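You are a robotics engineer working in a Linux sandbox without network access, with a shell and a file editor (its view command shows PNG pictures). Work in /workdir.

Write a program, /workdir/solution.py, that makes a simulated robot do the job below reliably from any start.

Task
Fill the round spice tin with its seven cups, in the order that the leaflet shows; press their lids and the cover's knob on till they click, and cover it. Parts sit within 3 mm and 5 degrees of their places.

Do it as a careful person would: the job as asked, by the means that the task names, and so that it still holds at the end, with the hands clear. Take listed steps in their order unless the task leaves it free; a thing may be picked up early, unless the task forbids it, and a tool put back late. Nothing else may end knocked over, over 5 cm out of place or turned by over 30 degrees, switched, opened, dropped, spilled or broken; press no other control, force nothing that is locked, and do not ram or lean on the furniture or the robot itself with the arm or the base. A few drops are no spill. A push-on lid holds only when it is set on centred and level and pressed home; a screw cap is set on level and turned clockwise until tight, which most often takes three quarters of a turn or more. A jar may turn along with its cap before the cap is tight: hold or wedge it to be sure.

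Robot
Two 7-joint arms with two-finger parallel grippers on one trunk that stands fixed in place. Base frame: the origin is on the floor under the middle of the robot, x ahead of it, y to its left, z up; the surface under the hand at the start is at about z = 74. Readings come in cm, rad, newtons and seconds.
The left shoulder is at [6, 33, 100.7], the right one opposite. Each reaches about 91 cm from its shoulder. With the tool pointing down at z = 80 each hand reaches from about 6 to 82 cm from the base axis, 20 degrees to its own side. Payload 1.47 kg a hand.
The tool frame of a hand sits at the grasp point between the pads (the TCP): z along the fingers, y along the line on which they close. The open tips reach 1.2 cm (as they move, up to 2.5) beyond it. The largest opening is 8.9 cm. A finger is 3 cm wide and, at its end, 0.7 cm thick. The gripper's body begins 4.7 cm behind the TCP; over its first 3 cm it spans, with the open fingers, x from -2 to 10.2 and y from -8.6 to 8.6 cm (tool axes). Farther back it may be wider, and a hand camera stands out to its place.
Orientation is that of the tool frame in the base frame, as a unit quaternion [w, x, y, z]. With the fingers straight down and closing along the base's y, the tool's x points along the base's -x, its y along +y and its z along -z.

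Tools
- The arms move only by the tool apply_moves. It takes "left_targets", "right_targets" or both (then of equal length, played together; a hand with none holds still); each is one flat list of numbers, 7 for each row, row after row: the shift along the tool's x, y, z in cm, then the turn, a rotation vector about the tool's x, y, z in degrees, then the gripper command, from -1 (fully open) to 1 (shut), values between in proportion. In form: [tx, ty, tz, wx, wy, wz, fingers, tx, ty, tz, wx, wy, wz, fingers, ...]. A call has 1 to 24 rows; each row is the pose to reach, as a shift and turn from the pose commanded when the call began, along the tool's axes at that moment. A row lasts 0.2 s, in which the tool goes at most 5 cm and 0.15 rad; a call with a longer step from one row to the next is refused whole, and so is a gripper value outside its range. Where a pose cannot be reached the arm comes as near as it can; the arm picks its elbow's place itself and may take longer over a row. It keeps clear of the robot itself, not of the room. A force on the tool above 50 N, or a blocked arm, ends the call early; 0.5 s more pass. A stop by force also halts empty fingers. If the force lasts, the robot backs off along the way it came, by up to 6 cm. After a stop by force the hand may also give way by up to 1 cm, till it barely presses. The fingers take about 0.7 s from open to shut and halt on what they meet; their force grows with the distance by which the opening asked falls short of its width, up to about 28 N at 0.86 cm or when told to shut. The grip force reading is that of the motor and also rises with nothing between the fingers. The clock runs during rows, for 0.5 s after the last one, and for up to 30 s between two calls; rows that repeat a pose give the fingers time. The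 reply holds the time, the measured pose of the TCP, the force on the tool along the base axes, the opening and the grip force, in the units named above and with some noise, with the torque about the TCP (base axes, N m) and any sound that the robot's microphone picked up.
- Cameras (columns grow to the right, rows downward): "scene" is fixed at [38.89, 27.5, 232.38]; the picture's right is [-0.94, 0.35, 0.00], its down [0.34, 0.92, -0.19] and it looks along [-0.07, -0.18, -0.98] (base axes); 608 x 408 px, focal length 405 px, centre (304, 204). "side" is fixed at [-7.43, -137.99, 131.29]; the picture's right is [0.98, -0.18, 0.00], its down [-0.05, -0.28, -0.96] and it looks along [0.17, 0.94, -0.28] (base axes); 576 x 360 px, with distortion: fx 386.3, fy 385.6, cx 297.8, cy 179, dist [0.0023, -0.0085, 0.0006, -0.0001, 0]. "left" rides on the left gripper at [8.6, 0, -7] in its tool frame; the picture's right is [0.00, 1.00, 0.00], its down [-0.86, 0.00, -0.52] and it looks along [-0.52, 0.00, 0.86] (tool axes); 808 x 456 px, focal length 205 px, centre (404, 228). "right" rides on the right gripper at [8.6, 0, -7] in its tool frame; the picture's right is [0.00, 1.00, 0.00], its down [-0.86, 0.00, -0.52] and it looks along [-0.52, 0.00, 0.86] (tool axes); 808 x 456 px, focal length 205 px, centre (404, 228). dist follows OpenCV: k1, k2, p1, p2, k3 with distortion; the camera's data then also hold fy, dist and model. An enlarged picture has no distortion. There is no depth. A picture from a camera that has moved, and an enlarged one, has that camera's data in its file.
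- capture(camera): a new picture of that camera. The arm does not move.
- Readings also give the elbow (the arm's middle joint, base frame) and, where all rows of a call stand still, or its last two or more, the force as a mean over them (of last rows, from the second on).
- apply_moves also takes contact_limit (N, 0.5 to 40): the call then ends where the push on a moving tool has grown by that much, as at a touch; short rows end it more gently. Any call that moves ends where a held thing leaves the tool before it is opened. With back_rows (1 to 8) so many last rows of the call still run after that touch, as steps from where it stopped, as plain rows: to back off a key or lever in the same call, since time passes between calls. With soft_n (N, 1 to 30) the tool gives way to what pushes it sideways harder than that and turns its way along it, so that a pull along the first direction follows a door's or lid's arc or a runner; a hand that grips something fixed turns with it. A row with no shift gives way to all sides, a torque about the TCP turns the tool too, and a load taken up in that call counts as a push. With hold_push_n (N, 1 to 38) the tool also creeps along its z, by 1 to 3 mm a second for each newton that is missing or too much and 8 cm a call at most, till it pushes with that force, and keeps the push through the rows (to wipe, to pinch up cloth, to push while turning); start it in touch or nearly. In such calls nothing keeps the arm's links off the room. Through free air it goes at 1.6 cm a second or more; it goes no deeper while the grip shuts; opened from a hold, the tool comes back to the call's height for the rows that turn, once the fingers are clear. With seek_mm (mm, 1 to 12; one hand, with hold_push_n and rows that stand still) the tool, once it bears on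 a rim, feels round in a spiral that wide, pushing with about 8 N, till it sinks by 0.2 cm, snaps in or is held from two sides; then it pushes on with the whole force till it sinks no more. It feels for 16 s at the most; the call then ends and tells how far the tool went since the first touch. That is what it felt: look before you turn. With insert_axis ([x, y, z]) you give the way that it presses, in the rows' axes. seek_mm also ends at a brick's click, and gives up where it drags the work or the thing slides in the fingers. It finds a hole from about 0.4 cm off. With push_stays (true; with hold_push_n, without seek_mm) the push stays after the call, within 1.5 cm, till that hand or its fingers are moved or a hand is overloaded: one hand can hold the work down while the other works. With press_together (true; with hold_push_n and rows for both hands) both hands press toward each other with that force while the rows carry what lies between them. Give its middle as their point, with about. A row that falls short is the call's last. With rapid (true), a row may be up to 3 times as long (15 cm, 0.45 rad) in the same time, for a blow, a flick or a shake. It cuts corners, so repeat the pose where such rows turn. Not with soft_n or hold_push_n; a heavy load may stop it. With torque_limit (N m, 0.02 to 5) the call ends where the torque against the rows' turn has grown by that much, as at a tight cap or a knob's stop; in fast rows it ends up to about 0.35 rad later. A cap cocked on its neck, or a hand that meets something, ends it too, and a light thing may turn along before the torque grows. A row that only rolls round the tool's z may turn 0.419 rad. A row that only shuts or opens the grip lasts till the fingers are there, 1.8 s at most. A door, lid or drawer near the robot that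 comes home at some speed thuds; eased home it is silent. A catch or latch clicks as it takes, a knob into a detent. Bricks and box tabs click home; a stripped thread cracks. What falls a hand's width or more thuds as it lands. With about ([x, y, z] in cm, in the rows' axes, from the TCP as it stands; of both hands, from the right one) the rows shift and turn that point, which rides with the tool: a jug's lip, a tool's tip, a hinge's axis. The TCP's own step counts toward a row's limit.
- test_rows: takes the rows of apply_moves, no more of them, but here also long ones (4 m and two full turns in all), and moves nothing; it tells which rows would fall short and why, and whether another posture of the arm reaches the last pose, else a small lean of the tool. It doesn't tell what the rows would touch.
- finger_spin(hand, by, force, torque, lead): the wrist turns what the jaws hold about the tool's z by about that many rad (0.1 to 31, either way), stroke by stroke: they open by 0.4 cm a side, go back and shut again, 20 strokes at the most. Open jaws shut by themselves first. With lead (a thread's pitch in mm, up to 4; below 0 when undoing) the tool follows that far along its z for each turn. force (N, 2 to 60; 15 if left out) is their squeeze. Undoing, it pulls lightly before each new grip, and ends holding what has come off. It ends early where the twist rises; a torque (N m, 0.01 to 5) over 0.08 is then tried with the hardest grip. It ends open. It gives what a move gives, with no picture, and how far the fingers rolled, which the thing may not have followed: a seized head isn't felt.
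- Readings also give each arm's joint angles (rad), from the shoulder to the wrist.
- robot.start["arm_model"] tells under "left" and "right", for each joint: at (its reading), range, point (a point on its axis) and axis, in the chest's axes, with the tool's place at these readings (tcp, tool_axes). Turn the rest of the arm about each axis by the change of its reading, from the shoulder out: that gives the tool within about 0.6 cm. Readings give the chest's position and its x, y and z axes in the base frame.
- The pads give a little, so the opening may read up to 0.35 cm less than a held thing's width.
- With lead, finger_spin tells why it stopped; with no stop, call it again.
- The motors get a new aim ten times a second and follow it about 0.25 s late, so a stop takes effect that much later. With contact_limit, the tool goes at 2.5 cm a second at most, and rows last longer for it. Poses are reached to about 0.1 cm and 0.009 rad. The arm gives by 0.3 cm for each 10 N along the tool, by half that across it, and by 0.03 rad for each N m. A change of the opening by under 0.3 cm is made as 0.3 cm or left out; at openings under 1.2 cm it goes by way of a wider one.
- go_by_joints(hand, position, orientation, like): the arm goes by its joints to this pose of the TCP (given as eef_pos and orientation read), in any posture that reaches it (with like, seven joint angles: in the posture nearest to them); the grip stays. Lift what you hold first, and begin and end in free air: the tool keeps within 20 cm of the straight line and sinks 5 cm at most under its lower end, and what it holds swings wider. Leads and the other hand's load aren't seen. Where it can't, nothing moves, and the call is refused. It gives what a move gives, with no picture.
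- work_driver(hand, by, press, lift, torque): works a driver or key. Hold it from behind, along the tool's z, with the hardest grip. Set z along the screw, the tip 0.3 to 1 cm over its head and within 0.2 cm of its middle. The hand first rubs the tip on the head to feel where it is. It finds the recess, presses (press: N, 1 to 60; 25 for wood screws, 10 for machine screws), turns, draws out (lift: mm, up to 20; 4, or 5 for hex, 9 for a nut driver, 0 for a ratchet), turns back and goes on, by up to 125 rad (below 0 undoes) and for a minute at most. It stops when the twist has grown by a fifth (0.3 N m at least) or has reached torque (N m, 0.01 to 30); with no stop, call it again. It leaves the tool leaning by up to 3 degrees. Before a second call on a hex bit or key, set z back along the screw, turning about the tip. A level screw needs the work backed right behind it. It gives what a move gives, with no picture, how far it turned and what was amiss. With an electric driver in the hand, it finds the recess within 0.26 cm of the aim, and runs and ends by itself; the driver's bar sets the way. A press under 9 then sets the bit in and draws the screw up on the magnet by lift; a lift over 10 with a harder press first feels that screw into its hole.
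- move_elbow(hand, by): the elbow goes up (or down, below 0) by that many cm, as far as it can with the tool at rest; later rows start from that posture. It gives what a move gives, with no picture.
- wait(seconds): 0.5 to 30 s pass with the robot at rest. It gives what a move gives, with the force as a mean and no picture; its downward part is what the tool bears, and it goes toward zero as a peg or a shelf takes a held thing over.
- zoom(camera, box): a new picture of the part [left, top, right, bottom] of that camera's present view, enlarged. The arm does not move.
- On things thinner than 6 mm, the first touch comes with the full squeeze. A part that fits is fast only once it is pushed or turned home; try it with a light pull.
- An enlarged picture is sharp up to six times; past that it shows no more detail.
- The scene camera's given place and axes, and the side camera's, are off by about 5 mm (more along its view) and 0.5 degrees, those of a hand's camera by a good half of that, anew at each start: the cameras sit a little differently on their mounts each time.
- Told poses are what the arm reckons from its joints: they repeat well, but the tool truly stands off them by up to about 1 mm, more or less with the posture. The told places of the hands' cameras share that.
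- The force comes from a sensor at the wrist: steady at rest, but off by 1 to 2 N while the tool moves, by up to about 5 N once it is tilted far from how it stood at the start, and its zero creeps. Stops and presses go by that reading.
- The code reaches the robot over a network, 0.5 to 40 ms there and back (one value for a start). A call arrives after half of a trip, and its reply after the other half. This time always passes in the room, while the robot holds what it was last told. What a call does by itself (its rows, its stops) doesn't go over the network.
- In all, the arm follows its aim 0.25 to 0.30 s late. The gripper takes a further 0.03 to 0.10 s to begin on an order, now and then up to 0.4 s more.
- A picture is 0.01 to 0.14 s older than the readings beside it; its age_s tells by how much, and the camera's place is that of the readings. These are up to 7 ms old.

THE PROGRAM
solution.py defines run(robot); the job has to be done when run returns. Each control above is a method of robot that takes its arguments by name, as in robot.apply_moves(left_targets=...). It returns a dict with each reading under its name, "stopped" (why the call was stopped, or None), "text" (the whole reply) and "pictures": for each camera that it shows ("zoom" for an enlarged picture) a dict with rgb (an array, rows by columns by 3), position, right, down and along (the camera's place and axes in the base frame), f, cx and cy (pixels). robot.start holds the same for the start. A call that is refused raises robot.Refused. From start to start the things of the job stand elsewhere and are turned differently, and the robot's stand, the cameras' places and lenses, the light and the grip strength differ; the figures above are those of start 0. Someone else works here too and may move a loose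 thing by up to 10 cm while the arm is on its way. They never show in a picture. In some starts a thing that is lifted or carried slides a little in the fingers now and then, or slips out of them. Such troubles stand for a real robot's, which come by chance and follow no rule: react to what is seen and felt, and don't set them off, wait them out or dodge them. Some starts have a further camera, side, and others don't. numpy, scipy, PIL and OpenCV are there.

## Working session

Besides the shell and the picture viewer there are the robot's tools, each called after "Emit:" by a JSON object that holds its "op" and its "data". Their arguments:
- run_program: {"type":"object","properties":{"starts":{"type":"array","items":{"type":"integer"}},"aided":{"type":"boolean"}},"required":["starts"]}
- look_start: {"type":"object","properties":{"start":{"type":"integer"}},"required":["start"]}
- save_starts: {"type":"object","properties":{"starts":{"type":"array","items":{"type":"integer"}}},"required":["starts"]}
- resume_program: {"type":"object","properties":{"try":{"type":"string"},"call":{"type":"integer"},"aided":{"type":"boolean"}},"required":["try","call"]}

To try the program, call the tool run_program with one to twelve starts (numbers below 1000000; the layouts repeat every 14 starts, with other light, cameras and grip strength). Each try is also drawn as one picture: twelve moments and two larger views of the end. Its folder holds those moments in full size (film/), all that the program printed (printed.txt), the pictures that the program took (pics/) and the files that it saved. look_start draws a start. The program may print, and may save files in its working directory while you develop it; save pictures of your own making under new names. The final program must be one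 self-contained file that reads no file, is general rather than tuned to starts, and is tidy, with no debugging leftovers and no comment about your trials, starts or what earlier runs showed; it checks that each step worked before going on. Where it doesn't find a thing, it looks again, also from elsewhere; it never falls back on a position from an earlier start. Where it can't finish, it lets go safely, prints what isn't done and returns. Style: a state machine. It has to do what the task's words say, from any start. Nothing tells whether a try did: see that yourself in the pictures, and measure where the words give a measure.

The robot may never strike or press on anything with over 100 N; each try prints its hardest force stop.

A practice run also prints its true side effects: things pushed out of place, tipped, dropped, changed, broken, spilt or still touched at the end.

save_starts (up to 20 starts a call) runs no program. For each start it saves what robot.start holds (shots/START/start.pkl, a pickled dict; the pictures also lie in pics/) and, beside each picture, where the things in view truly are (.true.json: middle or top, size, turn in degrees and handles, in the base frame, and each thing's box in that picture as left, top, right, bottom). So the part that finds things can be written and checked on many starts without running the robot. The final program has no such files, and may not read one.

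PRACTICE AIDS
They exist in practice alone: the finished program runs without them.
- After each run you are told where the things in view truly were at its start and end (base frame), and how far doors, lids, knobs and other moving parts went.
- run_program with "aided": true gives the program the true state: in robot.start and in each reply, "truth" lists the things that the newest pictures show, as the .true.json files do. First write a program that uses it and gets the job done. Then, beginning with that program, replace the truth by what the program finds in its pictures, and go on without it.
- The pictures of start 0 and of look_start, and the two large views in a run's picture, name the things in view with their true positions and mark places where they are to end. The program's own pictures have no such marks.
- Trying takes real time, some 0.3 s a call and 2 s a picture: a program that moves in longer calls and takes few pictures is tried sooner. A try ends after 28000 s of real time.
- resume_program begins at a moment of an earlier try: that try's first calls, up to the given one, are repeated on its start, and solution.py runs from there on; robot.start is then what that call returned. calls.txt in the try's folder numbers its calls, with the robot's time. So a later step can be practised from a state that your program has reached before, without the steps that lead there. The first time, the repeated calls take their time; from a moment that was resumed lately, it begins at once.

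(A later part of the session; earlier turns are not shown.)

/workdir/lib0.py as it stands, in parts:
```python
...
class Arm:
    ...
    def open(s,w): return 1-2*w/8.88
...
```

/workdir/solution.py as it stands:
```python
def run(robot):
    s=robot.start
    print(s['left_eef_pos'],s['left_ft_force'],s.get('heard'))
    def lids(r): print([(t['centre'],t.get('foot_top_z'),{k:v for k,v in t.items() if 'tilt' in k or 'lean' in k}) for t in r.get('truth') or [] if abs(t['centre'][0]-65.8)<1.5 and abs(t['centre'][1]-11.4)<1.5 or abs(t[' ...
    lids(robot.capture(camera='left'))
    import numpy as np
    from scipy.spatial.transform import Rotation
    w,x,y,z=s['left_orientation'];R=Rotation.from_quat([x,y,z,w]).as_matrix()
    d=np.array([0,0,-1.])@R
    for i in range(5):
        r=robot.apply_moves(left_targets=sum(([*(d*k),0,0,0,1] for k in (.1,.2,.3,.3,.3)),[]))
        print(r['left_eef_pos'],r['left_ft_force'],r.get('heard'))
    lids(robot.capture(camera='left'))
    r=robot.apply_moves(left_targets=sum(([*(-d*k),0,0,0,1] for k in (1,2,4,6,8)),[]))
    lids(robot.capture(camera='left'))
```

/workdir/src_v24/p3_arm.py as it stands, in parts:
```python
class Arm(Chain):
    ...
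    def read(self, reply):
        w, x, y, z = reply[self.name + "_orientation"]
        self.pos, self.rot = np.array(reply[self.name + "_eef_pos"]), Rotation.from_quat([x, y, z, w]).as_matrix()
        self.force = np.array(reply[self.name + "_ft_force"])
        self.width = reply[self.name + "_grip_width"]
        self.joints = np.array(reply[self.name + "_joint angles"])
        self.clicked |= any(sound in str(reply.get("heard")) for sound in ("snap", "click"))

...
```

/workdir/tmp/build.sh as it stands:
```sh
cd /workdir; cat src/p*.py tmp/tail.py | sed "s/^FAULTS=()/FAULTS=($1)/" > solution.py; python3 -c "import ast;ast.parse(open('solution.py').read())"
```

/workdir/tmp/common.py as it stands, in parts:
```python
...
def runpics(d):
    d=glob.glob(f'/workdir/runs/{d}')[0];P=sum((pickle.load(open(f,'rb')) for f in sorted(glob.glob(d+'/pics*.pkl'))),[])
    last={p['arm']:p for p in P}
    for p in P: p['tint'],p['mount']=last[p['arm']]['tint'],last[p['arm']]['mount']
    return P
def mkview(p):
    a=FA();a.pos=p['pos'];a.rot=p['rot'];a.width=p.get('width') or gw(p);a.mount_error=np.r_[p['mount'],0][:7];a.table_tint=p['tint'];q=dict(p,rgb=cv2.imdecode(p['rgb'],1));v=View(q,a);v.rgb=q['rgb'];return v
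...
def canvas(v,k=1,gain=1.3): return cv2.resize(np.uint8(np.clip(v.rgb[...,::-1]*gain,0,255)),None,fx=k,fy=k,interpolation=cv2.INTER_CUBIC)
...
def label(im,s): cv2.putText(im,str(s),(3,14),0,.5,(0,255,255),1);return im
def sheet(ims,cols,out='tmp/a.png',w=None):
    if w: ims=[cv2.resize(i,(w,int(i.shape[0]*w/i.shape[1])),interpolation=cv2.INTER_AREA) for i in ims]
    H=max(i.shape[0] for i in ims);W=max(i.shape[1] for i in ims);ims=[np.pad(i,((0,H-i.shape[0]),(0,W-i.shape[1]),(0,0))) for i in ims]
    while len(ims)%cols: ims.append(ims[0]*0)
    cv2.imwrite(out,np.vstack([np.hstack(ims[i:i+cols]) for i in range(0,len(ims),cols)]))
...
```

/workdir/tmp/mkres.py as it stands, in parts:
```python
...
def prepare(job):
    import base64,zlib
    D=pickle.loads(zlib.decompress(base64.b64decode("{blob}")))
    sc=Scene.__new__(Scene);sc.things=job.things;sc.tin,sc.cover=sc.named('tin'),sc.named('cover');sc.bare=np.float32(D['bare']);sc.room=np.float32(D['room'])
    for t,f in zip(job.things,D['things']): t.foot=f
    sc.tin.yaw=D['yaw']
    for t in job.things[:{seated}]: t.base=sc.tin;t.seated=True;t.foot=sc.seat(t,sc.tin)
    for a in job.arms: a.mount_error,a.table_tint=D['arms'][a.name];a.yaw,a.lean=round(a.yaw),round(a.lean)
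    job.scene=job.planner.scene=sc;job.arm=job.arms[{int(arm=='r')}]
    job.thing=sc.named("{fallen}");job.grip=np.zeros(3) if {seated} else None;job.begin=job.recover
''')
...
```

Emit:
{"op": "resume_program", "data": {"try": "023_start304", "call": 299}}

```text
start 304: the program ran to its end; ended at 1334 s after 616 calls; force stops 0; side effects: none; picture: runs/027_start304/film.png
truly, at the start (base frame, cm): turmeric cup middle [69.7, -7.2, 76.0], turned 59.0 degrees; chilli powder cup middle [78.2, 10.2, 76.0], turned 96.0 degrees; urad dal cup middle [37.8, -13.4, 76.0], turned -29.0 degrees; mustard seed cup middle [48.3, 13.5, 76.0], turned -30.0 degrees; masoor dal cup middle [80.9, -12.8, 76.0], turned -126.0 degrees; cardamom cup middle [66.5, 1.9, 76.0], turned 92.0 degrees; cumin cup middle [47.1, 5.0, 76.0], turned -14.0 degrees; big steel cover middle [74.2, 40.9, 75.2], turned 85.0 degrees; window cup lid middle [58.2, 56.2, 75.0], turned -147.0 degrees; window cup lid middle [57.9, 37.3, 75.0], turned 111.0 degrees; window cup lid middle [46.1, 41.7, 75.0], turned -24.0 degrees; window cup lid middle [51.3, -14.1, 75.0], turned -47.0 degrees; window cup lid middle [72.4, -15.8, 75.0], turned -162.0 degrees; window cup lid middle [73.7, 2.0, 75.0], turned 93.0 degrees; window cup lid middle [49.8, -4.8, 75.0], turned 29.0 degrees; black cover knob middle [57.2, 2.6, 75.4], turned 109.0 degrees
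truly, at the end (base frame, cm): turmeric cup middle [63.3, 18.0, 76.4], turned 77.0 degrees; chilli powder cup middle [63.0, 11.8, 76.4], turned 24.0 degrees; urad dal cup middle [68.4, 14.7, 76.4], turned -18.0 degrees; mustard seed cup middle [68.8, 20.8, 76.4], turned -9.0 degrees; masoor dal cup middle [63.6, 24.3, 76.4], turned -58.0 degrees; cardamom cup middle [58.0, 21.3, 76.4], turned 82.0 degrees; cumin cup middle [57.7, 15.1, 76.4], turned 32.0 degrees; big steel cover middle [63.3, 18.1, 80.8], turned 64.0 degrees; window cup lid middle [63.6, 24.3, 78.7], turned -75.0 degrees; window cup lid middle [68.8, 20.8, 78.7], turned 95.0 degrees; window cup lid middle [58.0, 21.3, 78.7], turned -49.0 degrees; window cup lid middle [68.4, 14.7, 78.7], turned -38.0 degrees; window cup lid middle [57.7, 15.1, 78.7], turned -114.0 degrees; window cup lid middle [63.3, 18.0, 78.7], turned 103.0 degrees; window cup lid middle [63.0, 11.8, 78.7], turned 51.0 degrees; black cover knob middle [63.3, 18.1, 82.3], turned 154.0 degrees
[call 379] In grasp: the right arm was stopped in row 5 (right hand): the held thing left the tool.
The tin is filled and covered.
calls 616 clock 1334.1
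```

```bash
cd /workdir && grep -v 'zoom\|go_by' runs/027_start304/log.txt | head -48 | cut -c1-170; awk '/== straddle/{f=1} /== survey/{f=0} f' runs/027_start304/log.txt | grep go_by | cut -c1-160; python3 tmp/mkres.py 025_start305 6 masoor r
```

```text
== recover masoor [ 80.91 -12.72  74.  ]
1 446.8 apply l [44.92, 4.98, 87.32] f [0.1, -0.1, 0.0] tq [0.01, 0.0, 0.0] w 0.59 q    
== survey masoor [ 80.91 -12.72  74.  ]
4 451.8 apply l [50.0, 17.99, 112.06] f [0.1, 0.0, 0.0] tq [0.01, -0.01, -0.01] w 8.89 q    
25 474.7 apply r [49.98, -18.0, 111.98] f [-0.7, 0.7, 0.2] tq [-0.13, -0.1, -0.01] w 8.89 q    
   identify 0.7 10 11 [(2.58, 'lid'), (2.69, 'cover'), (2.84, 'tin')]
   identify 0.7 10 11 [(2.72, 'cover'), (2.87, 'lid'), (2.88, 'tin')]
   fit survey tin share 0.62 swell 0.063 slant 0.13 [63.2  18.05 74.  ]
== choose masoor [47.65 -0.   74.  ]
== straddle masoor [47.65 -0.   74.  ]
82 561.8 apply l [48.15, -1.05, 86.93] f [-0.4, 0.1, -0.2] tq [0.02, -0.07, -0.03] w 6.61 q    
83 566.7 apply l [48.16, -1.05, 83.8] f [-0.4, 0.2, 0.0] tq [-0.01, -0.06, -0.03] w 6.54 q    
84 571.7 apply l [48.14, -1.05, 80.59] f [-0.4, 0.2, -0.1] tq [-0.01, -0.07, -0.01] w 6.54 q    
85 576.6 apply l [48.11, -1.07, 77.45] f [-0.4, 0.2, -0.2] tq [0.01, -0.06, -0.02] w 6.54 q    
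== grasp masoor [47.65 -0.   74.  ]
86 578.4 apply l [48.11, -1.08, 77.46] f [-0.5, 0.1, -0.1] tq [-0.01, -0.06, -0.02] w 4.58 q    
87 580.7 apply l [48.13, -1.25, 86.95] f [-0.5, 0.0, -1.0] tq [0.02, -0.07, -0.02] w 4.58 q    
== carry masoor [47.65 -0.   74.  ]
== put_aside masoor [47.65 -0.   74.  ]
93 590.4 apply l [38.33, -0.38, 86.55] f [-0.5, 0.4, -0.8] tq [-0.03, -0.06, -0.07] w 4.58 q    
94 593.5 apply l [38.36, -0.4, 82.82] f [-0.3, 0.5, -0.9] tq [-0.05, -0.05, -0.07] w 4.58 q    
95 596.6 apply l [38.36, -0.45, 79.08] f [-0.2, 0.3, -0.9] tq [-0.03, -0.04, -0.05] w 4.58 q    
96 600.4 apply l [38.33, -0.42, 77.78] f [-0.4, 0.4, 0.2] tq [-0.03, -0.07, -0.07] w 4.58 q  stopped in row 16 (left hand): the force on the tool changed by as much as   
97 601.5 apply l [38.32, -0.42, 77.78] f [-0.6, 0.4, 0.3] tq [-0.03, -0.06, -0.06] w 4.58 q  stopped in row 3 (left hand): the force on the tool changed by as much as w  
98 602.8 apply l [38.32, -0.42, 77.79] f [-0.3, 0.4, 0.1] tq [-0.03, -0.05, -0.05] w 5.21 q    
99 604.3 apply l [38.29, -0.33, 86.25] f [-0.4, 0.2, -0.3] tq [0.0, -0.08, -0.05] w 5.21 q    
100 605.6 apply l [31.22, -1.76, 86.58] f [0.1, 0.6, -0.2] tq [-0.04, -0.04, -0.06] w 5.21 q    
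== survey masoor [40.  0. 74.]
107 616.3 apply l [50.06, 17.94, 112.02] f [-0.3, 0.1, -0.3] tq [0.01, -0.06, 0.0] w 8.89 q    
   identify 0.7 11 11 [(2.56, 'lid'), (2.59, 'cover'), (2.7, 'masoor')]
   identify 0.7 11 11 [(2.71, 'cover'), (2.84, 'lid'), (2.88, 'tin')]
   fit survey tin share 0.62 swell 0.066 slant 0.13 [63.21 18.   74.  ]
== choose masoor [39.24 -0.22 74.  ]
== look masoor [39.24 -0.22 74.  ]
   fit look cup share 0.89 swell 0.006 slant 0.31 [39.3  -0.29 74.  ]
== approach masoor [39.3  -0.29 74.  ]
183 712.8 apply l [39.26, -0.32, 88.28] f [-0.6, 0.5, -0.2] tq [-0.07, -0.1, 0.01] w 5.67 q    
184 717.8 apply l [39.3, -0.29, 81.83] f [-0.3, 0.5, -0.3] tq [-0.05, -0.04, 0.0] w 5.67 q    
   fit approach cup share 0.89 swell -0.04 slant 0.59 [39.19 -0.21 74.  ]
186 718.5 apply l [39.22, -0.23, 81.79] f [-0.2, 0.5, -0.2] tq [-0.06, -0.03, 0.01] w 5.67 q    
187 723.2 apply l [39.23, -0.2, 78.85] f [-0.4, 0.5, -0.2] tq [-0.05, -0.07, 0.01] w 5.67 q    
   fit approach cup share 0.89 swell -0.041 slant 0.72 [39.2  -0.23 74.  ]
189 724.0 apply l [39.13, -0.3, 78.71] f [-0.4, 0.4, -0.2] tq [-0.04, -0.08, 0.0] w 5.67 q    
== grasp masoor [39.2  -0.23 74.  ]
190 725.5 apply l [39.15, -0.3, 78.73] f [-0.6, 0.2, 0.0] tq [-0.05, -0.07, 0.0] w 4.51 q    
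191 727.0 apply l [39.17, -0.28, 88.3] f [-0.4, 0.4, -1.2] tq [-0.05, -0.08, -0.01] w 4.51 q    
== carry masoor [39.2  -0.23 74.  ]
== aim masoor [39.2  -0.23 74.  ]
75 551.3 go_by r [55.53, -16.09, 104.65] f [-0.8, 1.3, 0.1] tq [-0.2, -0.11, -0.1] w 8.89 q [-1.2 -0.4  1.3  2.   0.6  1.  -0.7]   
76 552.8 go_by r [39.82, -28.5, 105.51] f [-0.4, 1.5, 0.3] tq [-0.23, -0.06, -0.06] w 8.89 q [-0.7 -0.8  0.6  2.3  0.5  1.4 -0.5]   
77 553.9 go_by r [27.97, -33.02, 106.02] f [-0.1, 0.9, 0.5] tq [-0.15, 0.0, -0.02] w 8.89 q [-1.  -1.1  0.5  2.4  0.4  1.8 -0.6]   
78 556.1 go_by l [38.28, 25.29, 99.38] f [-0.5, 0.0, -0.2] tq [0.02, -0.08, 0.0] w 8.89 q [-0.8 -0.6  0.9  2.3  0.3  1.5 -0.5]   
79 557.8 go_by l [44.14, 16.32, 94.44] f [-0.3, 0.5, -0.2] tq [-0.05, -0.05, 0.01] w 8.89 q [-1.4 -0.5  1.7  1.9  0.3  1.5 -0.6]   
80 559.2 go_by l [47.57, 5.18, 89.42] f [-0.2, 0.3, -0.4] tq [0.0, -0.03, 0.02] w 8.89 q [-1.9 -0.7  2.3  1.5  0.3  1.6 -0.6]   
81 560.3 go_by l [48.15, -1.05, 86.93] f [-0.5, 0.1, -0.1] tq [0.01, -0.08, -0.03] w 8.89 q [-2.  -0.9  2.5  1.1  0.2  1.7 -0.6]   
88 583.1 go_by l [42.91, -2.13, 86.85] f [-0.2, 0.2, -0.9] tq [-0.03, -0.06, 0.01] w 4.58 q [-1.5 -0.6  2.1  1.8  0.5  1.2 -0.3]   
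89 584.5 go_by l [38.6, -2.28, 86.76] f [-0.3, 0.1, -0.9] tq [0.02, -0.07, -0.01] w 4.58 q [-0.9 -0.4  1.7  2.3  0.6  0.6  0.1]   
90 586.1 go_by l [35.26, -2.25, 86.62] f [-0.1, 0.3, -0.9] tq [-0.04, -0.03, -0.03] w 4.58 q [-0.5 -0.4  1.5  2.5  0.2  0.3  0.8]   
91 587.9 go_by l [32.0, -1.99, 86.58] f [-0.5, 0.1, -0.8] tq [-0.01, -0.07, -0.04] w 4.58 q [-0.4 -0.5  1.6  2.5 -0.5  0.5  1.8]   
92 588.9 go_by l [31.28, -1.85, 86.58] f [-0.1, 0.4, -0.8] tq [-0.03, -0.02, -0.07] w 4.58 q [-0.4 -0.5  1.6  2.5 -0.6  0.6  2. ]   
337948
```

Emit:
{"op": "resume_program", "data": {"try": "023_start305", "call": 266}}

```text
start 305: the program ran to its end; ended at 1310 s after 594 calls; force stops 0; side effects: none; picture: runs/028_start305/film.png
truly, at the start (base frame, cm): turmeric cup middle [74.2, -26.1, 76.0], turned 177.0 degrees; chilli powder cup middle [67.0, -7.0, 76.0], turned 80.0 degrees; urad dal cup middle [31.8, 6.9, 76.0], turned -16.0 degrees; mustard seed cup middle [42.8, 8.8, 76.0], turned -119.0 degrees; masoor dal cup middle [62.4, -24.8, 76.0], turned -81.0 degrees; cardamom cup middle [59.2, -13.1, 76.0], turned -178.0 degrees; cumin cup middle [39.4, -4.1, 76.0], turned 10.0 degrees; big steel cover middle [68.4, 33.4, 75.2], turned 89.0 degrees; window cup lid middle [49.9, 29.2, 75.0], turned -65.0 degrees; window cup lid middle [42.7, 38.0, 75.0], turned -84.0 degrees; window cup lid middle [43.9, 18.0, 75.0], turned 11.0 degrees; window cup lid middle [45.1, -16.3, 75.0], turned 11.0 degrees; window cup lid middle [82.5, -21.2, 75.0], turned -82.0 degrees; window cup lid middle [75.1, 0.5, 75.0], turned 88.0 degrees; window cup lid middle [67.6, -17.5, 75.0], turned -85.0 degrees; black cover knob middle [75.3, -16.7, 75.4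], turned -120.0 degrees
truly, at the end (base frame, cm): turmeric cup middle [60.4, 8.5, 76.4], turned -88.0 degrees; chilli powder cup middle [60.3, 2.3, 76.4], turned 154.0 degrees; urad dal cup middle [65.7, 5.3, 76.4], turned -16.0 degrees; mustard seed cup middle [65.9, 11.3, 76.4], turned -56.0 degrees; masoor dal cup middle [60.7, 14.8, 76.4], turned 143.0 degrees; cardamom cup middle [55.2, 11.7, 76.4], turned 121.0 degrees; cumin cup middle [55.1, 5.7, 76.4], turned -14.0 degrees; big steel cover middle [60.5, 8.4, 80.8], turned 64.0 degrees; window cup lid middle [65.7, 5.3, 78.7], turned -84.0 degrees; window cup lid middle [60.7, 14.8, 78.7], turned -116.0 degrees; window cup lid middle [65.9, 11.3, 78.7], turned 13.0 degrees; window cup lid middle [55.2, 11.7, 78.7], turned 31.0 degrees; window cup lid middle [60.3, 2.3, 78.7], turned -57.0 degrees; window cup lid middle [60.4, 8.5, 78.7], turned 89.0 degrees; window cup lid middle [55.1, 5.7, 78.7], turned -62.0 degrees; black cover knob middle [60.5, 8.4, 82.3], turned -130.0 degrees
The tin is filled and covered.
calls 594 clock 1309.6
```

View /workdir/runs/028_start305/film.png

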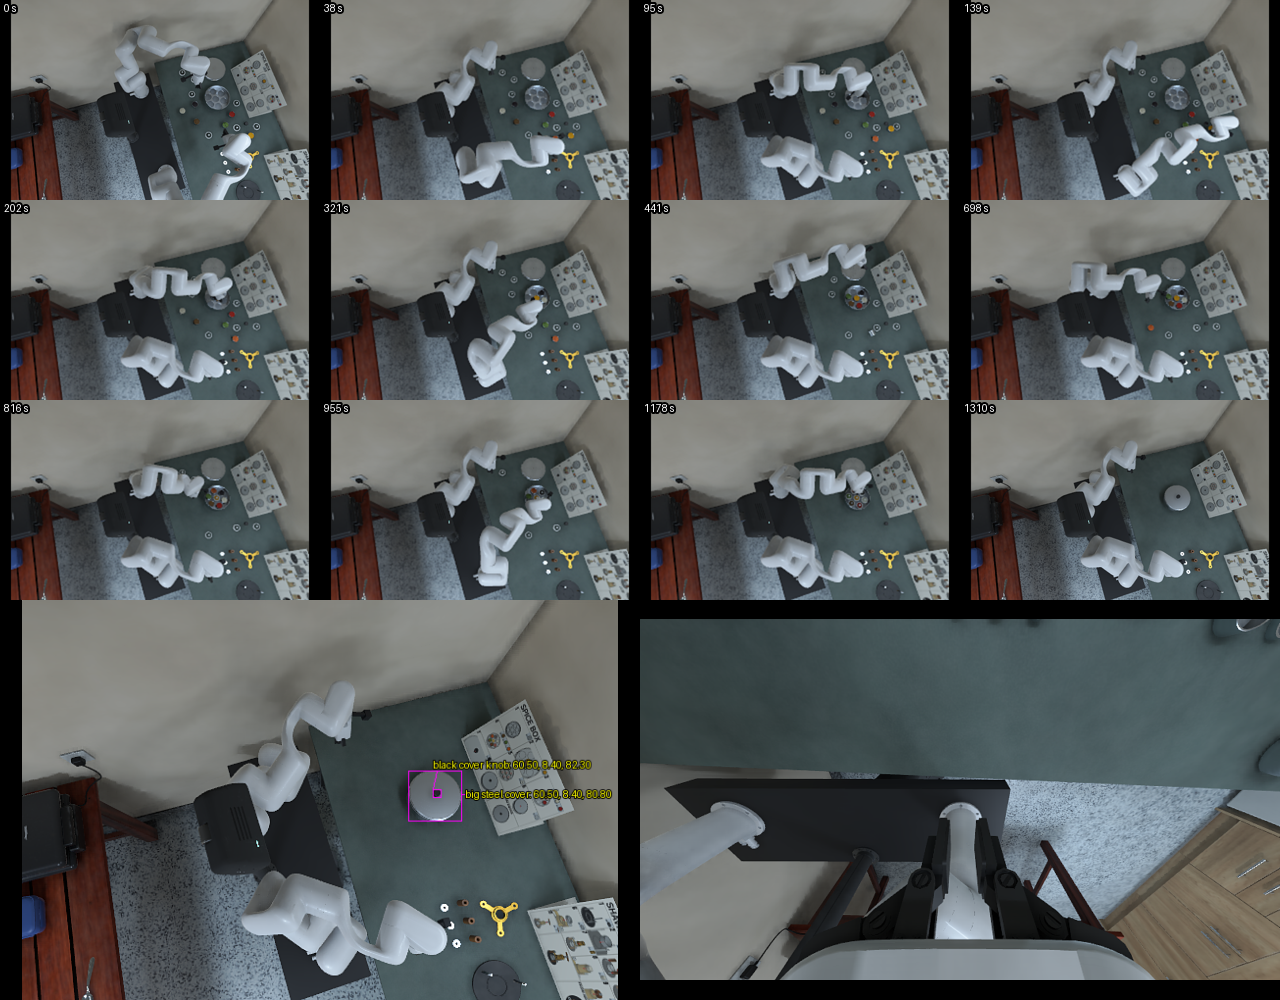

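```bash
cd /workdir && grep -v 'zoom\|go_by' runs/028_start305/log.txt | head -36 | cut -c1-130; cat > tmp/v.py <<'EOF'
exec(open('/workdir/tmp/common.py').read())
ims=[]
for d in ('027_start304','028_start305'):
    P=runpics(d)
    for st in ('approach','check'):
        p=next(p for p in P if p['state']==st);ims.append(label(canvas(mkview(p)),f'{d} {st}'))
sheet(ims,2,w=560)
EOF
python3 tmp/v.py
```

```text
== recover masoor [ 62.3  -24.82  74.  ]
1 423.1 apply r [62.13, -24.95, 87.2] f [0.1, 0.4, -1.0] tq [-0.06, 0.0, 0.0] w 0.59 q    
== survey masoor [ 62.3  -24.82  74.  ]
7 433.1 apply l [49.98, 18.04, 111.96] f [-0.5, 0.4, -0.2] tq [-0.06, -0.08, 0.0] w 8.87 q    
28 458.4 apply r [50.01, -18.02, 111.99] f [0.9, 0.4, -0.3] tq [-0.06, 0.14, 0.0] w 8.87 q    
   identify 0.7 10 11 [(2.63, 'cover'), (2.94, 'tin'), (2.95, 'lid')]
   identify 0.7 10 11 [(2.79, 'cover'), (2.97, 'tin'), (2.98, 'knob')]
   fit survey tin share 0.62 swell 0.052 slant 0.13 [60.4   8.42 74.  ]
== choose masoor [ 61.75 -20.25  74.  ]
== straddle masoor [ 61.75 -20.25  74.  ]
85 549.4 apply l [61.65, -19.29, 87.13] f [-0.6, 0.1, 0.0] tq [-0.02, -0.08, 0.04] w 6.55 q    
86 554.4 apply l [61.68, -19.29, 83.94] f [-0.7, -0.1, 0.3] tq [0.03, -0.1, 0.05] w 6.55 q    
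87 559.3 apply l [61.65, -19.26, 80.79] f [-0.4, 0.2, 0.5] tq [0.0, -0.06, 0.03] w 6.55 q    
88 564.3 apply l [61.64, -19.22, 77.58] f [-0.8, 0.1, 0.4] tq [0.0, -0.1, 0.05] w 6.55 q    
== grasp masoor [ 61.75 -20.25  74.  ]
89 566.0 apply l [61.64, -19.21, 77.59] f [-0.9, 0.1, 0.2] tq [-0.02, -0.12, 0.06] w 4.61 q    
90 567.6 apply l [61.69, -19.21, 87.07] f [-0.6, 0.0, -0.4] tq [0.03, -0.1, 0.05] w 4.61 q    
== carry masoor [ 61.75 -20.25  74.  ]
== put_aside masoor [ 61.75 -20.25  74.  ]
96 576.5 apply l [33.28, -7.59, 86.56] f [-1.4, 0.7, -1.0] tq [-0.09, -0.15, -0.09] w 4.55 q    
97 579.7 apply l [33.29, -7.53, 82.82] f [-0.6, 0.3, -1.0] tq [-0.05, -0.08, -0.04] w 4.55 q    
98 582.8 apply l [33.29, -7.57, 79.02] f [-0.9, 0.2, -0.9] tq [-0.03, -0.09, -0.03] w 4.55 q    
99 586.4 apply l [33.29, -7.55, 77.95] f [-0.5, 0.2, 1.0] tq [-0.04, 0.02, -0.04] w 4.55 q  stopped in row 15 (left hand): the for
100 587.5 apply l [33.27, -7.55, 77.95] f [-1.0, 0.4, 1.2] tq [-0.05, 0.02, -0.04] w 4.55 q  stopped in row 3 (left hand): the for
101 588.8 apply l [33.27, -7.54, 77.96] f [-0.8, 0.6, 0.4] tq [-0.07, -0.05, -0.06] w 5.17 q    
102 590.4 apply l [33.23, -7.44, 86.23] f [-1.0, 0.2, -0.4] tq [-0.03, -0.14, -0.03] w 5.17 q    
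103 591.8 apply l [25.99, -7.69, 86.55] f [-0.7, 0.1, -0.1] tq [-0.02, -0.08, -0.01] w 5.17 q    
== survey masoor [35.  -7.5 74. ]
109 601.7 apply l [50.0, 18.03, 112.0] f [-0.7, -0.1, 0.0] tq [0.0, -0.12, 0.0] w 8.87 q    
   identify 0.7 11 11 [(2.56, 'masoor'), (2.63, 'cover'), (2.95, 'lid')]
   identify 0.7 11 11 [(2.74, 'cover'), (2.86, 'masoor'), (2.96, 'tin')]
   fit survey tin share 0.62 swell 0.058 slant 0.13 [60.41  8.4  74.  ]
== choose masoor [33.65 -7.27 74.  ]
== look masoor [33.65 -7.27 74.  ]
   fit look cup share 0.99 swell 0.011 slant 0.3 [33.66 -7.47 74.  ]
== approach masoor [33.66 -7.47 74.  ]
```

View /workdir/tmp/a.png

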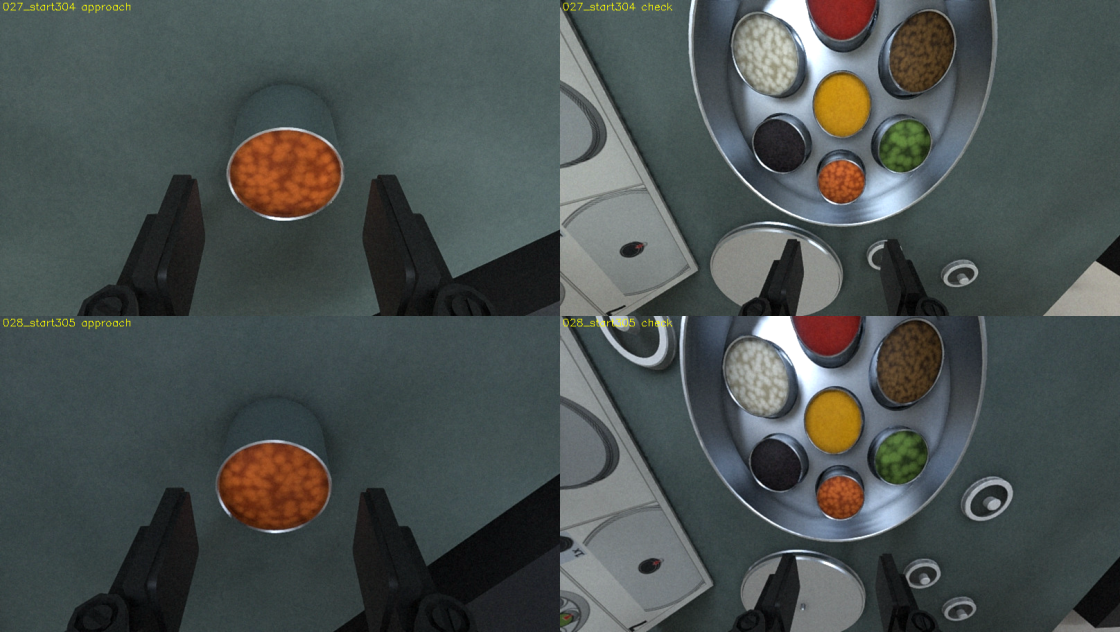

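```bash
cd /workdir && sed -i 's/^    job.thing=sc.named("{fallen}")/    for t in job.things: t.tipped=not {seated} and t.kind in PROFILES\n&/' tmp/mkres.py && python3 tmp/mkres.py 024_start203 0 masoor l 30
```

```text
262972
```

Emit:
{"op": "resume_program", "data": {"try": "024_start203", "call": 168, "aided": true}}

```text
start 203: the program ran to its end; ended at 2260 s after 1246 calls; force stops 0; side effects: none; picture: runs/029_start203/film.png
truly, at the start (base frame, cm): turmeric cup middle [43.2, -1.2, 76.0], turned -31.0 degrees; chilli powder cup middle [67.7, -22.5, 76.0], turned 91.0 degrees; urad dal cup middle [32.9, -0.6, 76.0], turned 14.0 degrees; mustard seed cup middle [49.6, 25.4, 76.0], turned -140.0 degrees; masoor dal cup middle [58.2, -22.0, 76.0], turned 81.0 degrees; cardamom cup middle [31.4, -13.4, 76.0], turned 9.0 degrees; cumin cup middle [48.3, -13.4, 76.0], turned 159.0 degrees; big steel cover middle [68.2, 33.1, 75.2], turned 89.0 degrees; window cup lid middle [37.2, 20.4, 75.0], turned -51.0 degrees; window cup lid middle [57.8, 48.3, 75.0], turned -71.0 degrees; window cup lid middle [45.7, 43.1, 75.0], turned 75.0 degrees; window cup lid middle [60.6, -13.8, 75.0], turned -26.0 degrees; window cup lid middle [45.0, -21.4, 75.0], turned -168.0 degrees; window cup lid middle [74.7, -5.1, 75.0], turned 97.0 degrees; window cup lid middle [73.9, -15.8, 75.0], turned -178.0 degrees; black cover knob middle [87.4, -18.2, 75.4], turned 153.0 degrees
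truly, at the end (base frame, cm): turmeric cup middle [59.8, 9.7, 76.4], turned 71.0 degrees; chilli powder cup middle [59.8, 3.6, 76.4], turned 179.0 degrees; urad dal cup middle [65.2, 6.6, 76.4], turned -78.0 degrees; mustard seed cup middle [65.1, 12.7, 76.4], turned -8.0 degrees; masoor dal cup middle [59.8, 15.8, 76.4], turned 139.0 degrees; cardamom cup middle [54.4, 12.8, 76.4], turned 20.0 degrees; cumin cup middle [54.3, 6.6, 76.4], turned -136.0 degrees; big steel cover middle [59.9, 9.6, 80.8], turned 66.0 degrees; window cup lid middle [54.4, 12.8, 78.7], turned -51.0 degrees; window cup lid middle [59.8, 15.8, 78.7], turned 1.0 degrees; window cup lid middle [54.3, 6.6, 78.7], turned 32.0 degrees; window cup lid middle [59.8, 9.7, 78.7], turned -7.0 degrees; window cup lid middle [59.8, 3.6, 78.7], turned -151.0 degrees; window cup lid middle [65.2, 6.6, 78.7], turned 103.0 degrees; window cup lid middle [65.1, 12.7, 78.7], turned -154.0 degrees; black cover knob middle [59.9, 9.6, 82.3], turned 147.0 degrees
The tin is filled and covered.
calls 1246 clock 2260.5
```

```bash
cd /workdir && grep '== straddle\|== put_aside\|identify\|!!' runs/029_start203/log.txt | cut -c1-110; python3 tmp/mkres.py 024_start208 0 masoor l 30
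```

```text
   identify 0.7 13 17 [(1.38, 'urad'), (1.96, 'knob'), (2.45, 'cardamom')]
   identify 0.7 13 17 [(1.43, 'urad'), (2.07, 'knob'), (2.8, 'cardamom')]
== straddle turmeric [37.45 13.35 74.  ]
== put_aside turmeric [37.45 13.35 74.  ]
   identify 0.7 14 17 [(1.39, 'urad'), (1.9, 'knob'), (2.1, 'cumin')]
   identify 0.7 14 17 [(1.4, 'urad'), (2.33, 'knob'), (2.36, 'cumin')]
== straddle turmeric [52.  -4.8 74. ]
== put_aside turmeric [52.  -4.8 74. ]
   identify 0.7 15 17 [(1.41, 'urad'), (1.9, 'knob'), (2.24, 'cumin')]
   identify 0.7 15 17 [(1.41, 'urad'), (2.1, 'knob'), (2.24, 'cumin')]
== straddle turmeric [40.15 -0.   74.  ]
== put_aside turmeric [40.15 -0.   74.  ]
   identify 0.7 16 17 [(1.27, 'urad'), (1.96, 'knob'), (2.16, 'cumin')]
   identify 0.7 16 17 [(1.39, 'urad'), (2.09, 'knob'), (2.26, 'cumin')]
== straddle turmeric [ 36.55 -18.3   74.  ]
== put_aside turmeric [ 36.55 -18.3   74.  ]
   identify 0.7 16 17 [(1.97, 'knob'), (2.2, 'cumin'), (2.22, 'chilli')]
   identify 0.7 16 17 [(2.23, 'knob'), (2.3, 'chilli'), (2.37, 'cumin')]
== straddle turmeric [ 79.15 -20.25  74.  ]
== put_aside turmeric [ 79.15 -20.25  74.  ]
   identify 0.7 17 17 [(1.48, 'knob'), (2.08, 'cumin'), (2.32, 'chilli')]
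   identify 0.7 17 17 [(2.14, 'knob'), (2.19, 'cumin'), (2.33, 'chilli')]
== straddle knob [ 65.65 -23.25  74.  ]
== put_aside knob [ 65.65 -23.25  74.  ]
   identify 0.7 3 3 [(2.77, 'cover'), (2.77, 'knob'), (2.94, 'tin')]
   identify 0.7 3 3 [(2.85, 'knob'), (2.88, 'cover'), (2.97, 'tin')]
269724
```

Emit:
{"op": "resume_program", "data": {"try": "024_start208", "call": 183, "aided": true}}

```text
start 208: the program ran to its end; ended at 3214 s after 1776 calls; force stops 0; side effects: none; picture: runs/030_start208/film.png
truly, at the start (base frame, cm): turmeric cup middle [47.8, -14.3, 76.0], turned 96.0 degrees; chilli powder cup middle [73.3, -5.0, 76.0], turned 95.0 degrees; urad dal cup middle [50.3, -22.8, 76.0], turned 100.0 degrees; mustard seed cup middle [46.4, -2.6, 76.0], turned 116.0 degrees; masoor dal cup middle [61.8, -21.1, 76.0], turned -92.0 degrees; cardamom cup middle [79.2, -19.8, 76.0], turned -131.0 degrees; cumin cup middle [60.1, -5.5, 76.0], turned -34.0 degrees; big steel cover middle [69.8, 34.3, 75.2], turned 95.0 degrees; window cup lid middle [44.4, 32.3, 75.0], turned 111.0 degrees; window cup lid middle [41.5, 41.0, 75.0], turned 160.0 degrees; window cup lid middle [51.2, 42.6, 75.0], turned 143.0 degrees; window cup lid middle [66.2, -13.0, 75.0], turned 99.0 degrees; window cup lid middle [71.6, -23.6, 75.0], turned 100.0 degrees; window cup lid middle [80.6, -6.7, 75.0], turned -172.0 degrees; window cup lid middle [91.2, -19.0, 75.0], turned -74.0 degrees; black cover knob middle [44.5, -24.8, 75.4], turned 63.0 degrees
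truly, at the end (base frame, cm): turmeric cup middle [63.8, 10.2, 76.4], turned -41.0 degrees; chilli powder cup middle [64.5, 4.0, 76.4], turned 133.0 degrees; urad dal cup middle [69.6, 7.7, 76.4], turned 178.0 degrees; mustard seed cup middle [68.9, 13.7, 76.4], turned -137.0 degrees; masoor dal cup middle [63.4, 16.5, 76.4], turned 179.0 degrees; cardamom cup middle [58.4, 12.8, 76.4], turned -84.0 degrees; cumin cup middle [58.9, 6.8, 76.4], turned -166.0 degrees; big steel cover middle [63.9, 10.2, 80.8], turned 73.0 degrees; window cup lid middle [58.9, 6.8, 78.7], turned 85.0 degrees; window cup lid middle [69.6, 7.7, 78.7], turned 130.0 degrees; window cup lid middle [58.4, 12.8, 78.7], turned 109.0 degrees; window cup lid middle [68.9, 13.7, 78.7], turned 119.0 degrees; window cup lid middle [63.4, 16.5, 78.7], turned 134.0 degrees; window cup lid middle [64.5, 4.0, 78.7], turned -102.0 degrees; window cup lid middle [63.8, 10.2, 78.7], turned -32.0 degrees; black cover knob middle [63.9, 10.2, 82.3], turned -61.0 degrees
[call 965] In approach: something is in the way of the fingers at the lid.
[call 1051] In approach: something is in the way of the fingers at the lid.
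[call 1137] In approach: something is in the way of the fingers at the lid.
The tin is filled and covered.
calls 1776 clock 3213.8
```

```bash
cd /workdir; grep -B13 '!!' runs/030_start208/log.txt | cut -c1-200; awk '/^1137 /{f=1} f&&/== look/{g=1} g&&c<18{print;c++}' runs/030_start208/log.txt | cut -c1-200; grep '== straddle' runs/030_start208/log.txt
```

```text
== look lid [41.55 41.04 74.  ]
957 1972.2 go_by l [50.6, 34.16, 87.57] f [1.0, -0.6, 1.4] tq [0.12, 0.14, -0.03] w 5.15 q [-1.8 -0.4  1.7  2.2  0.5  0.9 -0.9]   
958 1973.8 go_by l [39.57, 40.58, 87.02] f [1.3, -0.4, 1.2] tq [0.09, 0.15, -0.03] w 5.15 q [-1.2 -0.5  1.   2.6  0.5  0.9 -0.4]   
959 zoom left [107, 0, 701, 335]
   fit look lid share 2.0 swell -0.017 slant 0.33 [41.55 41.01 74.  ]
== approach lid [41.55 41.01 74.  ]
960 1976.0 apply l [41.53, 41.07, 86.98] f [1.0, -0.6, 1.5] tq [0.11, 0.13, -0.03] w 2.68 q    
961 1981.0 apply l [41.5, 41.06, 80.53] f [1.2, -0.4, 1.6] tq [0.09, 0.16, -0.03] w 2.68 q    
962 zoom left [244, 155, 564, 335]
   fit approach lid share 1.69 swell -0.02 slant 0.63 [41.59 41.03 74.  ]
963 1981.8 apply l [41.61, 40.96, 80.55] f [1.1, -0.6, 1.6] tq [0.12, 0.14, -0.03] w 2.68 q    
964 1986.5 apply l [41.64, 40.04, 78.5] f [1.2, -0.5, 1.4] tq [0.1, 0.17, -0.02] w 2.68 q  stopped in row 17 (left hand): the arm was blocked (forearm on something ou  
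965 1987.4 apply l [41.61, 40.06, 78.47] f [1.2, -0.6, 1.4] tq [0.1, 0.16, -0.02] w 2.68 q  stopped in row 2 (left hand): the force on the tool changed by as much as w  
!! something is in the way of the fingers at the lid
--
1042 2099.9 go_by l [35.63, 37.23, 93.89] f [1.1, -0.7, 1.7] tq [0.13, 0.12, -0.03] w 8.84 q [-0.9 -0.7  0.6  2.6  0.4  1.2 -0.4]   
1043 2101.0 go_by l [39.64, 40.6, 87.03] f [0.8, -0.7, 1.6] tq [0.13, 0.1, -0.03] w 8.89 q [-1.2 -0.5  1.   2.6  0.5  0.9 -0.4]   
1044 zoom left [107, 0, 701, 335]
   fit look lid share 2.0 swell -0.017 slant 0.33 [41.6 41.  74. ]
== approach lid [41.6 41.  74. ]
1045 2102.5 apply l [41.66, 40.99, 87.03] f [1.0, -0.7, 1.4] tq [0.14, 0.12, -0.03] w 2.65 q    
1046 2107.4 apply l [41.63, 40.94, 80.55] f [0.7, -0.6, 1.4] tq [0.12, 0.08, -0.03] w 2.65 q    
1047 zoom left [244, 155, 564, 335]
   fit approach lid share 1.68 swell -0.023 slant 0.64 [41.61 41.04 74.  ]
1048 2108.3 apply l [41.62, 41.06, 80.55] f [0.7, -0.6, 1.5] tq [0.13, 0.08, -0.03] w 2.65 q    
1049 2112.8 apply l [41.65, 40.19, 78.6] f [1.0, -0.4, 1.5] tq [0.09, 0.13, -0.03] w 2.65 q  stopped in row 17 (left hand): the arm was blocked (forearm on something ou  
1050 2114.8 apply l [41.62, 40.17, 78.27] f [-1.1, 1.7, 8.1] tq [0.37, 0.1, -0.01] w 2.65 q  stopped in row 6 (left hand): the arm was blocked (forearm on something out  
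1051 2115.5 apply l [41.72, 39.55, 78.34] f [1.1, -0.7, 1.4] tq [0.12, 0.14, -0.03] w 2.65 q  stopped in row 1 (left hand): the force on the tool changed by as much as w  
!! something is in the way of the fingers at the lid
--
1128 2231.2 go_by l [35.71, 36.9, 93.93] f [1.0, -0.9, 1.7] tq [0.17, 0.12, -0.03] w 8.84 q [-0.9 -0.7  0.6  2.6  0.4  1.2 -0.4]   
1129 2232.4 go_by l [39.75, 40.03, 86.96] f [1.1, -0.6, 1.6] tq [0.14, 0.14, -0.03] w 8.84 q [-1.2 -0.5  1.   2.6  0.5  0.9 -0.4]   
1130 zoom left [107, 0, 701, 335]
   fit look lid share 2.0 swell -0.01 slant 0.33 [41.77 40.37 74.  ]
== approach lid [41.77 40.37 74.  ]
1131 2234.0 apply l [41.73, 40.37, 87.09] f [0.9, -0.7, 1.7] tq [0.14, 0.11, -0.04] w 2.73 q    
1132 2239.0 apply l [41.76, 40.35, 80.57] f [1.0, -0.7, 1.7] tq [0.15, 0.12, -0.03] w 2.73 q    
1133 zoom left [244, 155, 564, 335]
   fit approach lid share 1.71 swell -0.022 slant 0.63 [41.81 40.37 74.  ]
1134 2240.0 apply l [41.83, 40.4, 80.55] f [0.9, -0.4, 1.7] tq [0.1, 0.1, -0.03] w 2.73 q    
1135 2244.5 apply l [41.89, 39.52, 78.63] f [1.2, -0.8, 1.5] tq [0.13, 0.15, -0.03] w 2.73 q  stopped in row 16 (left hand): the arm was blocked (forearm on something ou  
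1136 2246.5 apply l [41.93, 39.45, 78.28] f [-1.8, 1.2, 9.1] tq [0.41, 0.15, 0.0] w 2.76 q  stopped in row 6 (left hand): the arm was blocked (forearm on something out  
1137 2247.7 apply l [42.02, 39.52, 78.31] f [1.2, -0.7, 1.6] tq [0.12, 0.14, -0.02] w 2.73 q  stopped in row 4 (left hand): the arm was blocked (forearm on something out  
!! something is in the way of the fingers at the lid
== look lid [ 91.18 -19.04  74.  ]
1211 2358.5 go_by r [83.06, -18.85, 88.92] f [0.6, -1.5, 0.3] tq [0.17, 0.1, 0.11] w 8.89 q [-2.6 -0.9  2.6  1.3  1.1  0.5 -0.8]   
1212 2359.4 go_by r [84.38, -20.77, 87.61] f [0.5, -1.2, 0.2] tq [0.16, 0.09, 0.09] w 8.89 q [-2.6 -1.   2.6  1.3  1.1  0.5 -0.8]   
1213 zoom right [107, 0, 701, 335]
   fit look lid share 1.74 swell 0.045 slant 0.2 [ 91.15 -18.99  74.  ]
== approach lid [ 91.15 -18.99  74.  ]
1214 2362.2 apply r [90.4, -19.18, 87.42] f [0.2, -1.9, 0.1] tq [0.21, 0.04, 0.15] w 2.68 q    
1215 2367.2 apply r [90.4, -19.24, 80.89] f [0.5, -1.7, 0.3] tq [0.19, 0.1, 0.13] w 2.68 q    
1216 zoom right [244, 155, 564, 335]
   fit approach lid share 0.88 swell 0.016 slant 0.08 [ 91.19 -18.96  74.  ]
1217 2368.0 apply r [90.52, -19.14, 80.98] f [0.3, -1.9, 0.0] tq [0.22, 0.03, 0.15] w 2.68 q    
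1218 2372.8 apply r [90.52, -19.09, 78.04] f [-1.1, -1.8, 2.4] tq [0.23, 0.04, 0.14] w 2.68 q    
1219 zoom right [244, 155, 564, 335]
   fit approach lid share 0.68 swell 0.022 slant 0.11 [ 91.22 -18.95  74.  ]
1220 2374.0 apply r [90.45, -19.18, 78.04] f [-0.1, -1.7, 1.5] tq [0.2, 0.06, 0.14] w 2.68 q  stopped in row 1 (right hand): the force on the tool changed by as much as   
== grasp lid [ 91.22 -18.95  74.  ]
1221 2374.8 apply r [90.5, -19.18, 78.05] f [1.0, -2.6, 2.7] tq [0.2, 0.08, 0.14] w 1.27 q    
1222 2376.4 apply r [90.48, -19.12, 87.41] f [0.4, -1.4, 0.1] tq [0.16, 0.07, 0.11] w 1.27 q    
== straddle turmeric [50.35 19.8  74.  ]
== straddle turmeric [40.6  -0.75 74.  ]
== straddle turmeric [42.4  -9.45 74.  ]
== straddle turmeric [39.55 18.45 74.  ]
== straddle chilli [35.35 -4.95 74.  ]
== straddle cardamom [ 52.   -14.85  74.  ]
== straddle cardamom [ 38.35 -19.05  74.  ]
== straddle knob [51.55 28.5  74.  ]
== straddle knob [34.75 12.3  74.  ]
```

```bash
cd /workdir && grep -l 'blocked' runs/*/log.txt runs/*/printed.txt; grep -A14 '== look lid \[41\.' runs/020_start208/log.txt | cut -c1-170 | head -16; echo; grep -A14 '== look lid \[41\.\|== look lid \[42\.' runs/030_start208/log.txt | cut -c1-170 | tail -15; ls runs/030_start208/film; cat > solution.py <<'EOF'
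import pickle
def run(robot):
    s=robot.start
    print(s['text'])
    import cv2
    for c in ('scene','side'):
        try:
            p=robot.capture(camera=c)['pictures'][c];pickle.dump(p,open(c+'.pkl','wb'))
        except Exception as e: print(e)
    p=robot.zoom(camera='scene',box=[150,0,450,200])['pictures']['zoom'];cv2.imwrite('z.png',p['rgb'][...,::-1])
EOF
```

```text
runs/030_start208/log.txt
runs/007_start0/printed.txt
runs/007_start2/printed.txt
== look lid [41.6  41.02 74.  ]
273 430.3 go_by l [52.08, 32.98, 87.68] f [0.0, -0.6, 0.3] tq [0.12, 0.0, -0.01] w 5.15 q [-1.8 -0.4  1.7  2.2  0.5  0.9 -1. ]   
274 431.9 go_by l [39.6, 40.56, 87.05] f [0.3, -0.4, 0.0] tq [0.09, 0.03, -0.02] w 5.15 q [-1.2 -0.5  1.   2.6  0.5  0.9 -0.4]   
275 zoom left [107, 0, 701, 335]
   fit look lid share 2.0 swell -0.019 slant 0.33 [41.6  41.01 74.  ]
== approach lid [41.6  41.01 74.  ]
276 433.5 apply l [41.62, 40.98, 87.11] f [-0.2, -0.5, 0.3] tq [0.1, -0.04, -0.02] w 2.68 q    
277 438.5 apply l [41.59, 40.99, 80.6] f [-0.2, -0.4, 0.4] tq [0.09, -0.04, -0.01] w 2.68 q    
278 zoom left [244, 140, 564, 320]
   fit approach lid share 1.69 swell -0.024 slant 0.64 [41.61 41.06 74.  ]
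279 439.3 apply l [41.6, 41.08, 80.59] f [-0.1, -0.4, 0.5] tq [0.09, -0.01, -0.02] w 2.68 q    
280 444.1 apply l [41.6, 41.06, 77.56] f [0.1, -0.4, 0.4] tq [0.09, 0.01, -0.01] w 2.68 q    
281 zoom left [244, 140, 564, 320]
   fit approach lid share 0.9 swell -0.017 slant 0.82 [41.64 41.1  74.  ]
282 444.9 apply l [41.67, 41.09, 77.56] f [0.0, -0.3, 0.4] tq [0.08, 0.01, -0.01] w 2.68 q    

== look lid [41.93 39.77 74.  ]
1296 2485.3 go_by l [55.91, 29.51, 86.53] f [0.7, -1.6, 2.1] tq [0.26, 0.08, -0.03] w 4.0 q [-2.  -0.5  2.   2.   0.6  1.  -0.4]   
1297 2487.0 go_by l [41.8, 38.7, 86.96] f [0.8, -1.2, 2.2] tq [0.21, 0.09, -0.03] w 4.0 q [-1.3 -0.5  1.1  2.5  0.6  0.9 -0.4]   
1298 2487.9 go_by l [39.95, 39.4, 87.07] f [0.8, -1.4, 2.2] tq [0.24, 0.1, -0.03] w 4.0 q [-1.2 -0.5  1.   2.6  0.5  0.9 -0.4]   
1299 zoom left [107, 0, 701, 335]
   fit look lid share 2.0 swell -0.013 slant 0.33 [41.93 39.73 74.  ]
== approach lid [41.93 39.73 74.  ]
1300 2489.4 apply l [41.92, 39.73, 87.09] f [0.7, -1.4, 2.2] tq [0.24, 0.07, -0.03] w 2.68 q    
1301 2494.3 apply l [41.93, 39.72, 80.53] f [0.6, -1.4, 2.1] tq [0.23, 0.06, -0.03] w 2.68 q    
1302 zoom left [244, 155, 564, 335]
   fit approach lid share 1.69 swell -0.018 slant 0.64 [41.98 39.76 74.  ]
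1303 2495.2 apply l [41.94, 39.74, 80.54] f [0.7, -1.4, 2.0] tq [0.24, 0.08, -0.03] w 2.68 q    
1304 2500.0 apply l [42.04, 39.77, 77.55] f [0.6, -1.5, 2.0] tq [0.25, 0.05, -0.03] w 2.68 q    
1305 zoom left [244, 155, 564, 335]
   fit approach lid share 0.88 swell -0.005 slant 0.82 [41.96 39.76 74.  ]
00_0s.png
01_76s.png
02_131s.png
03_261s.png
04_509s.png
05_794s.png
06_979s.png
07_1341s.png
08_1885s.png
09_2485s.png
10_2755s.png
11_3214s.png
```

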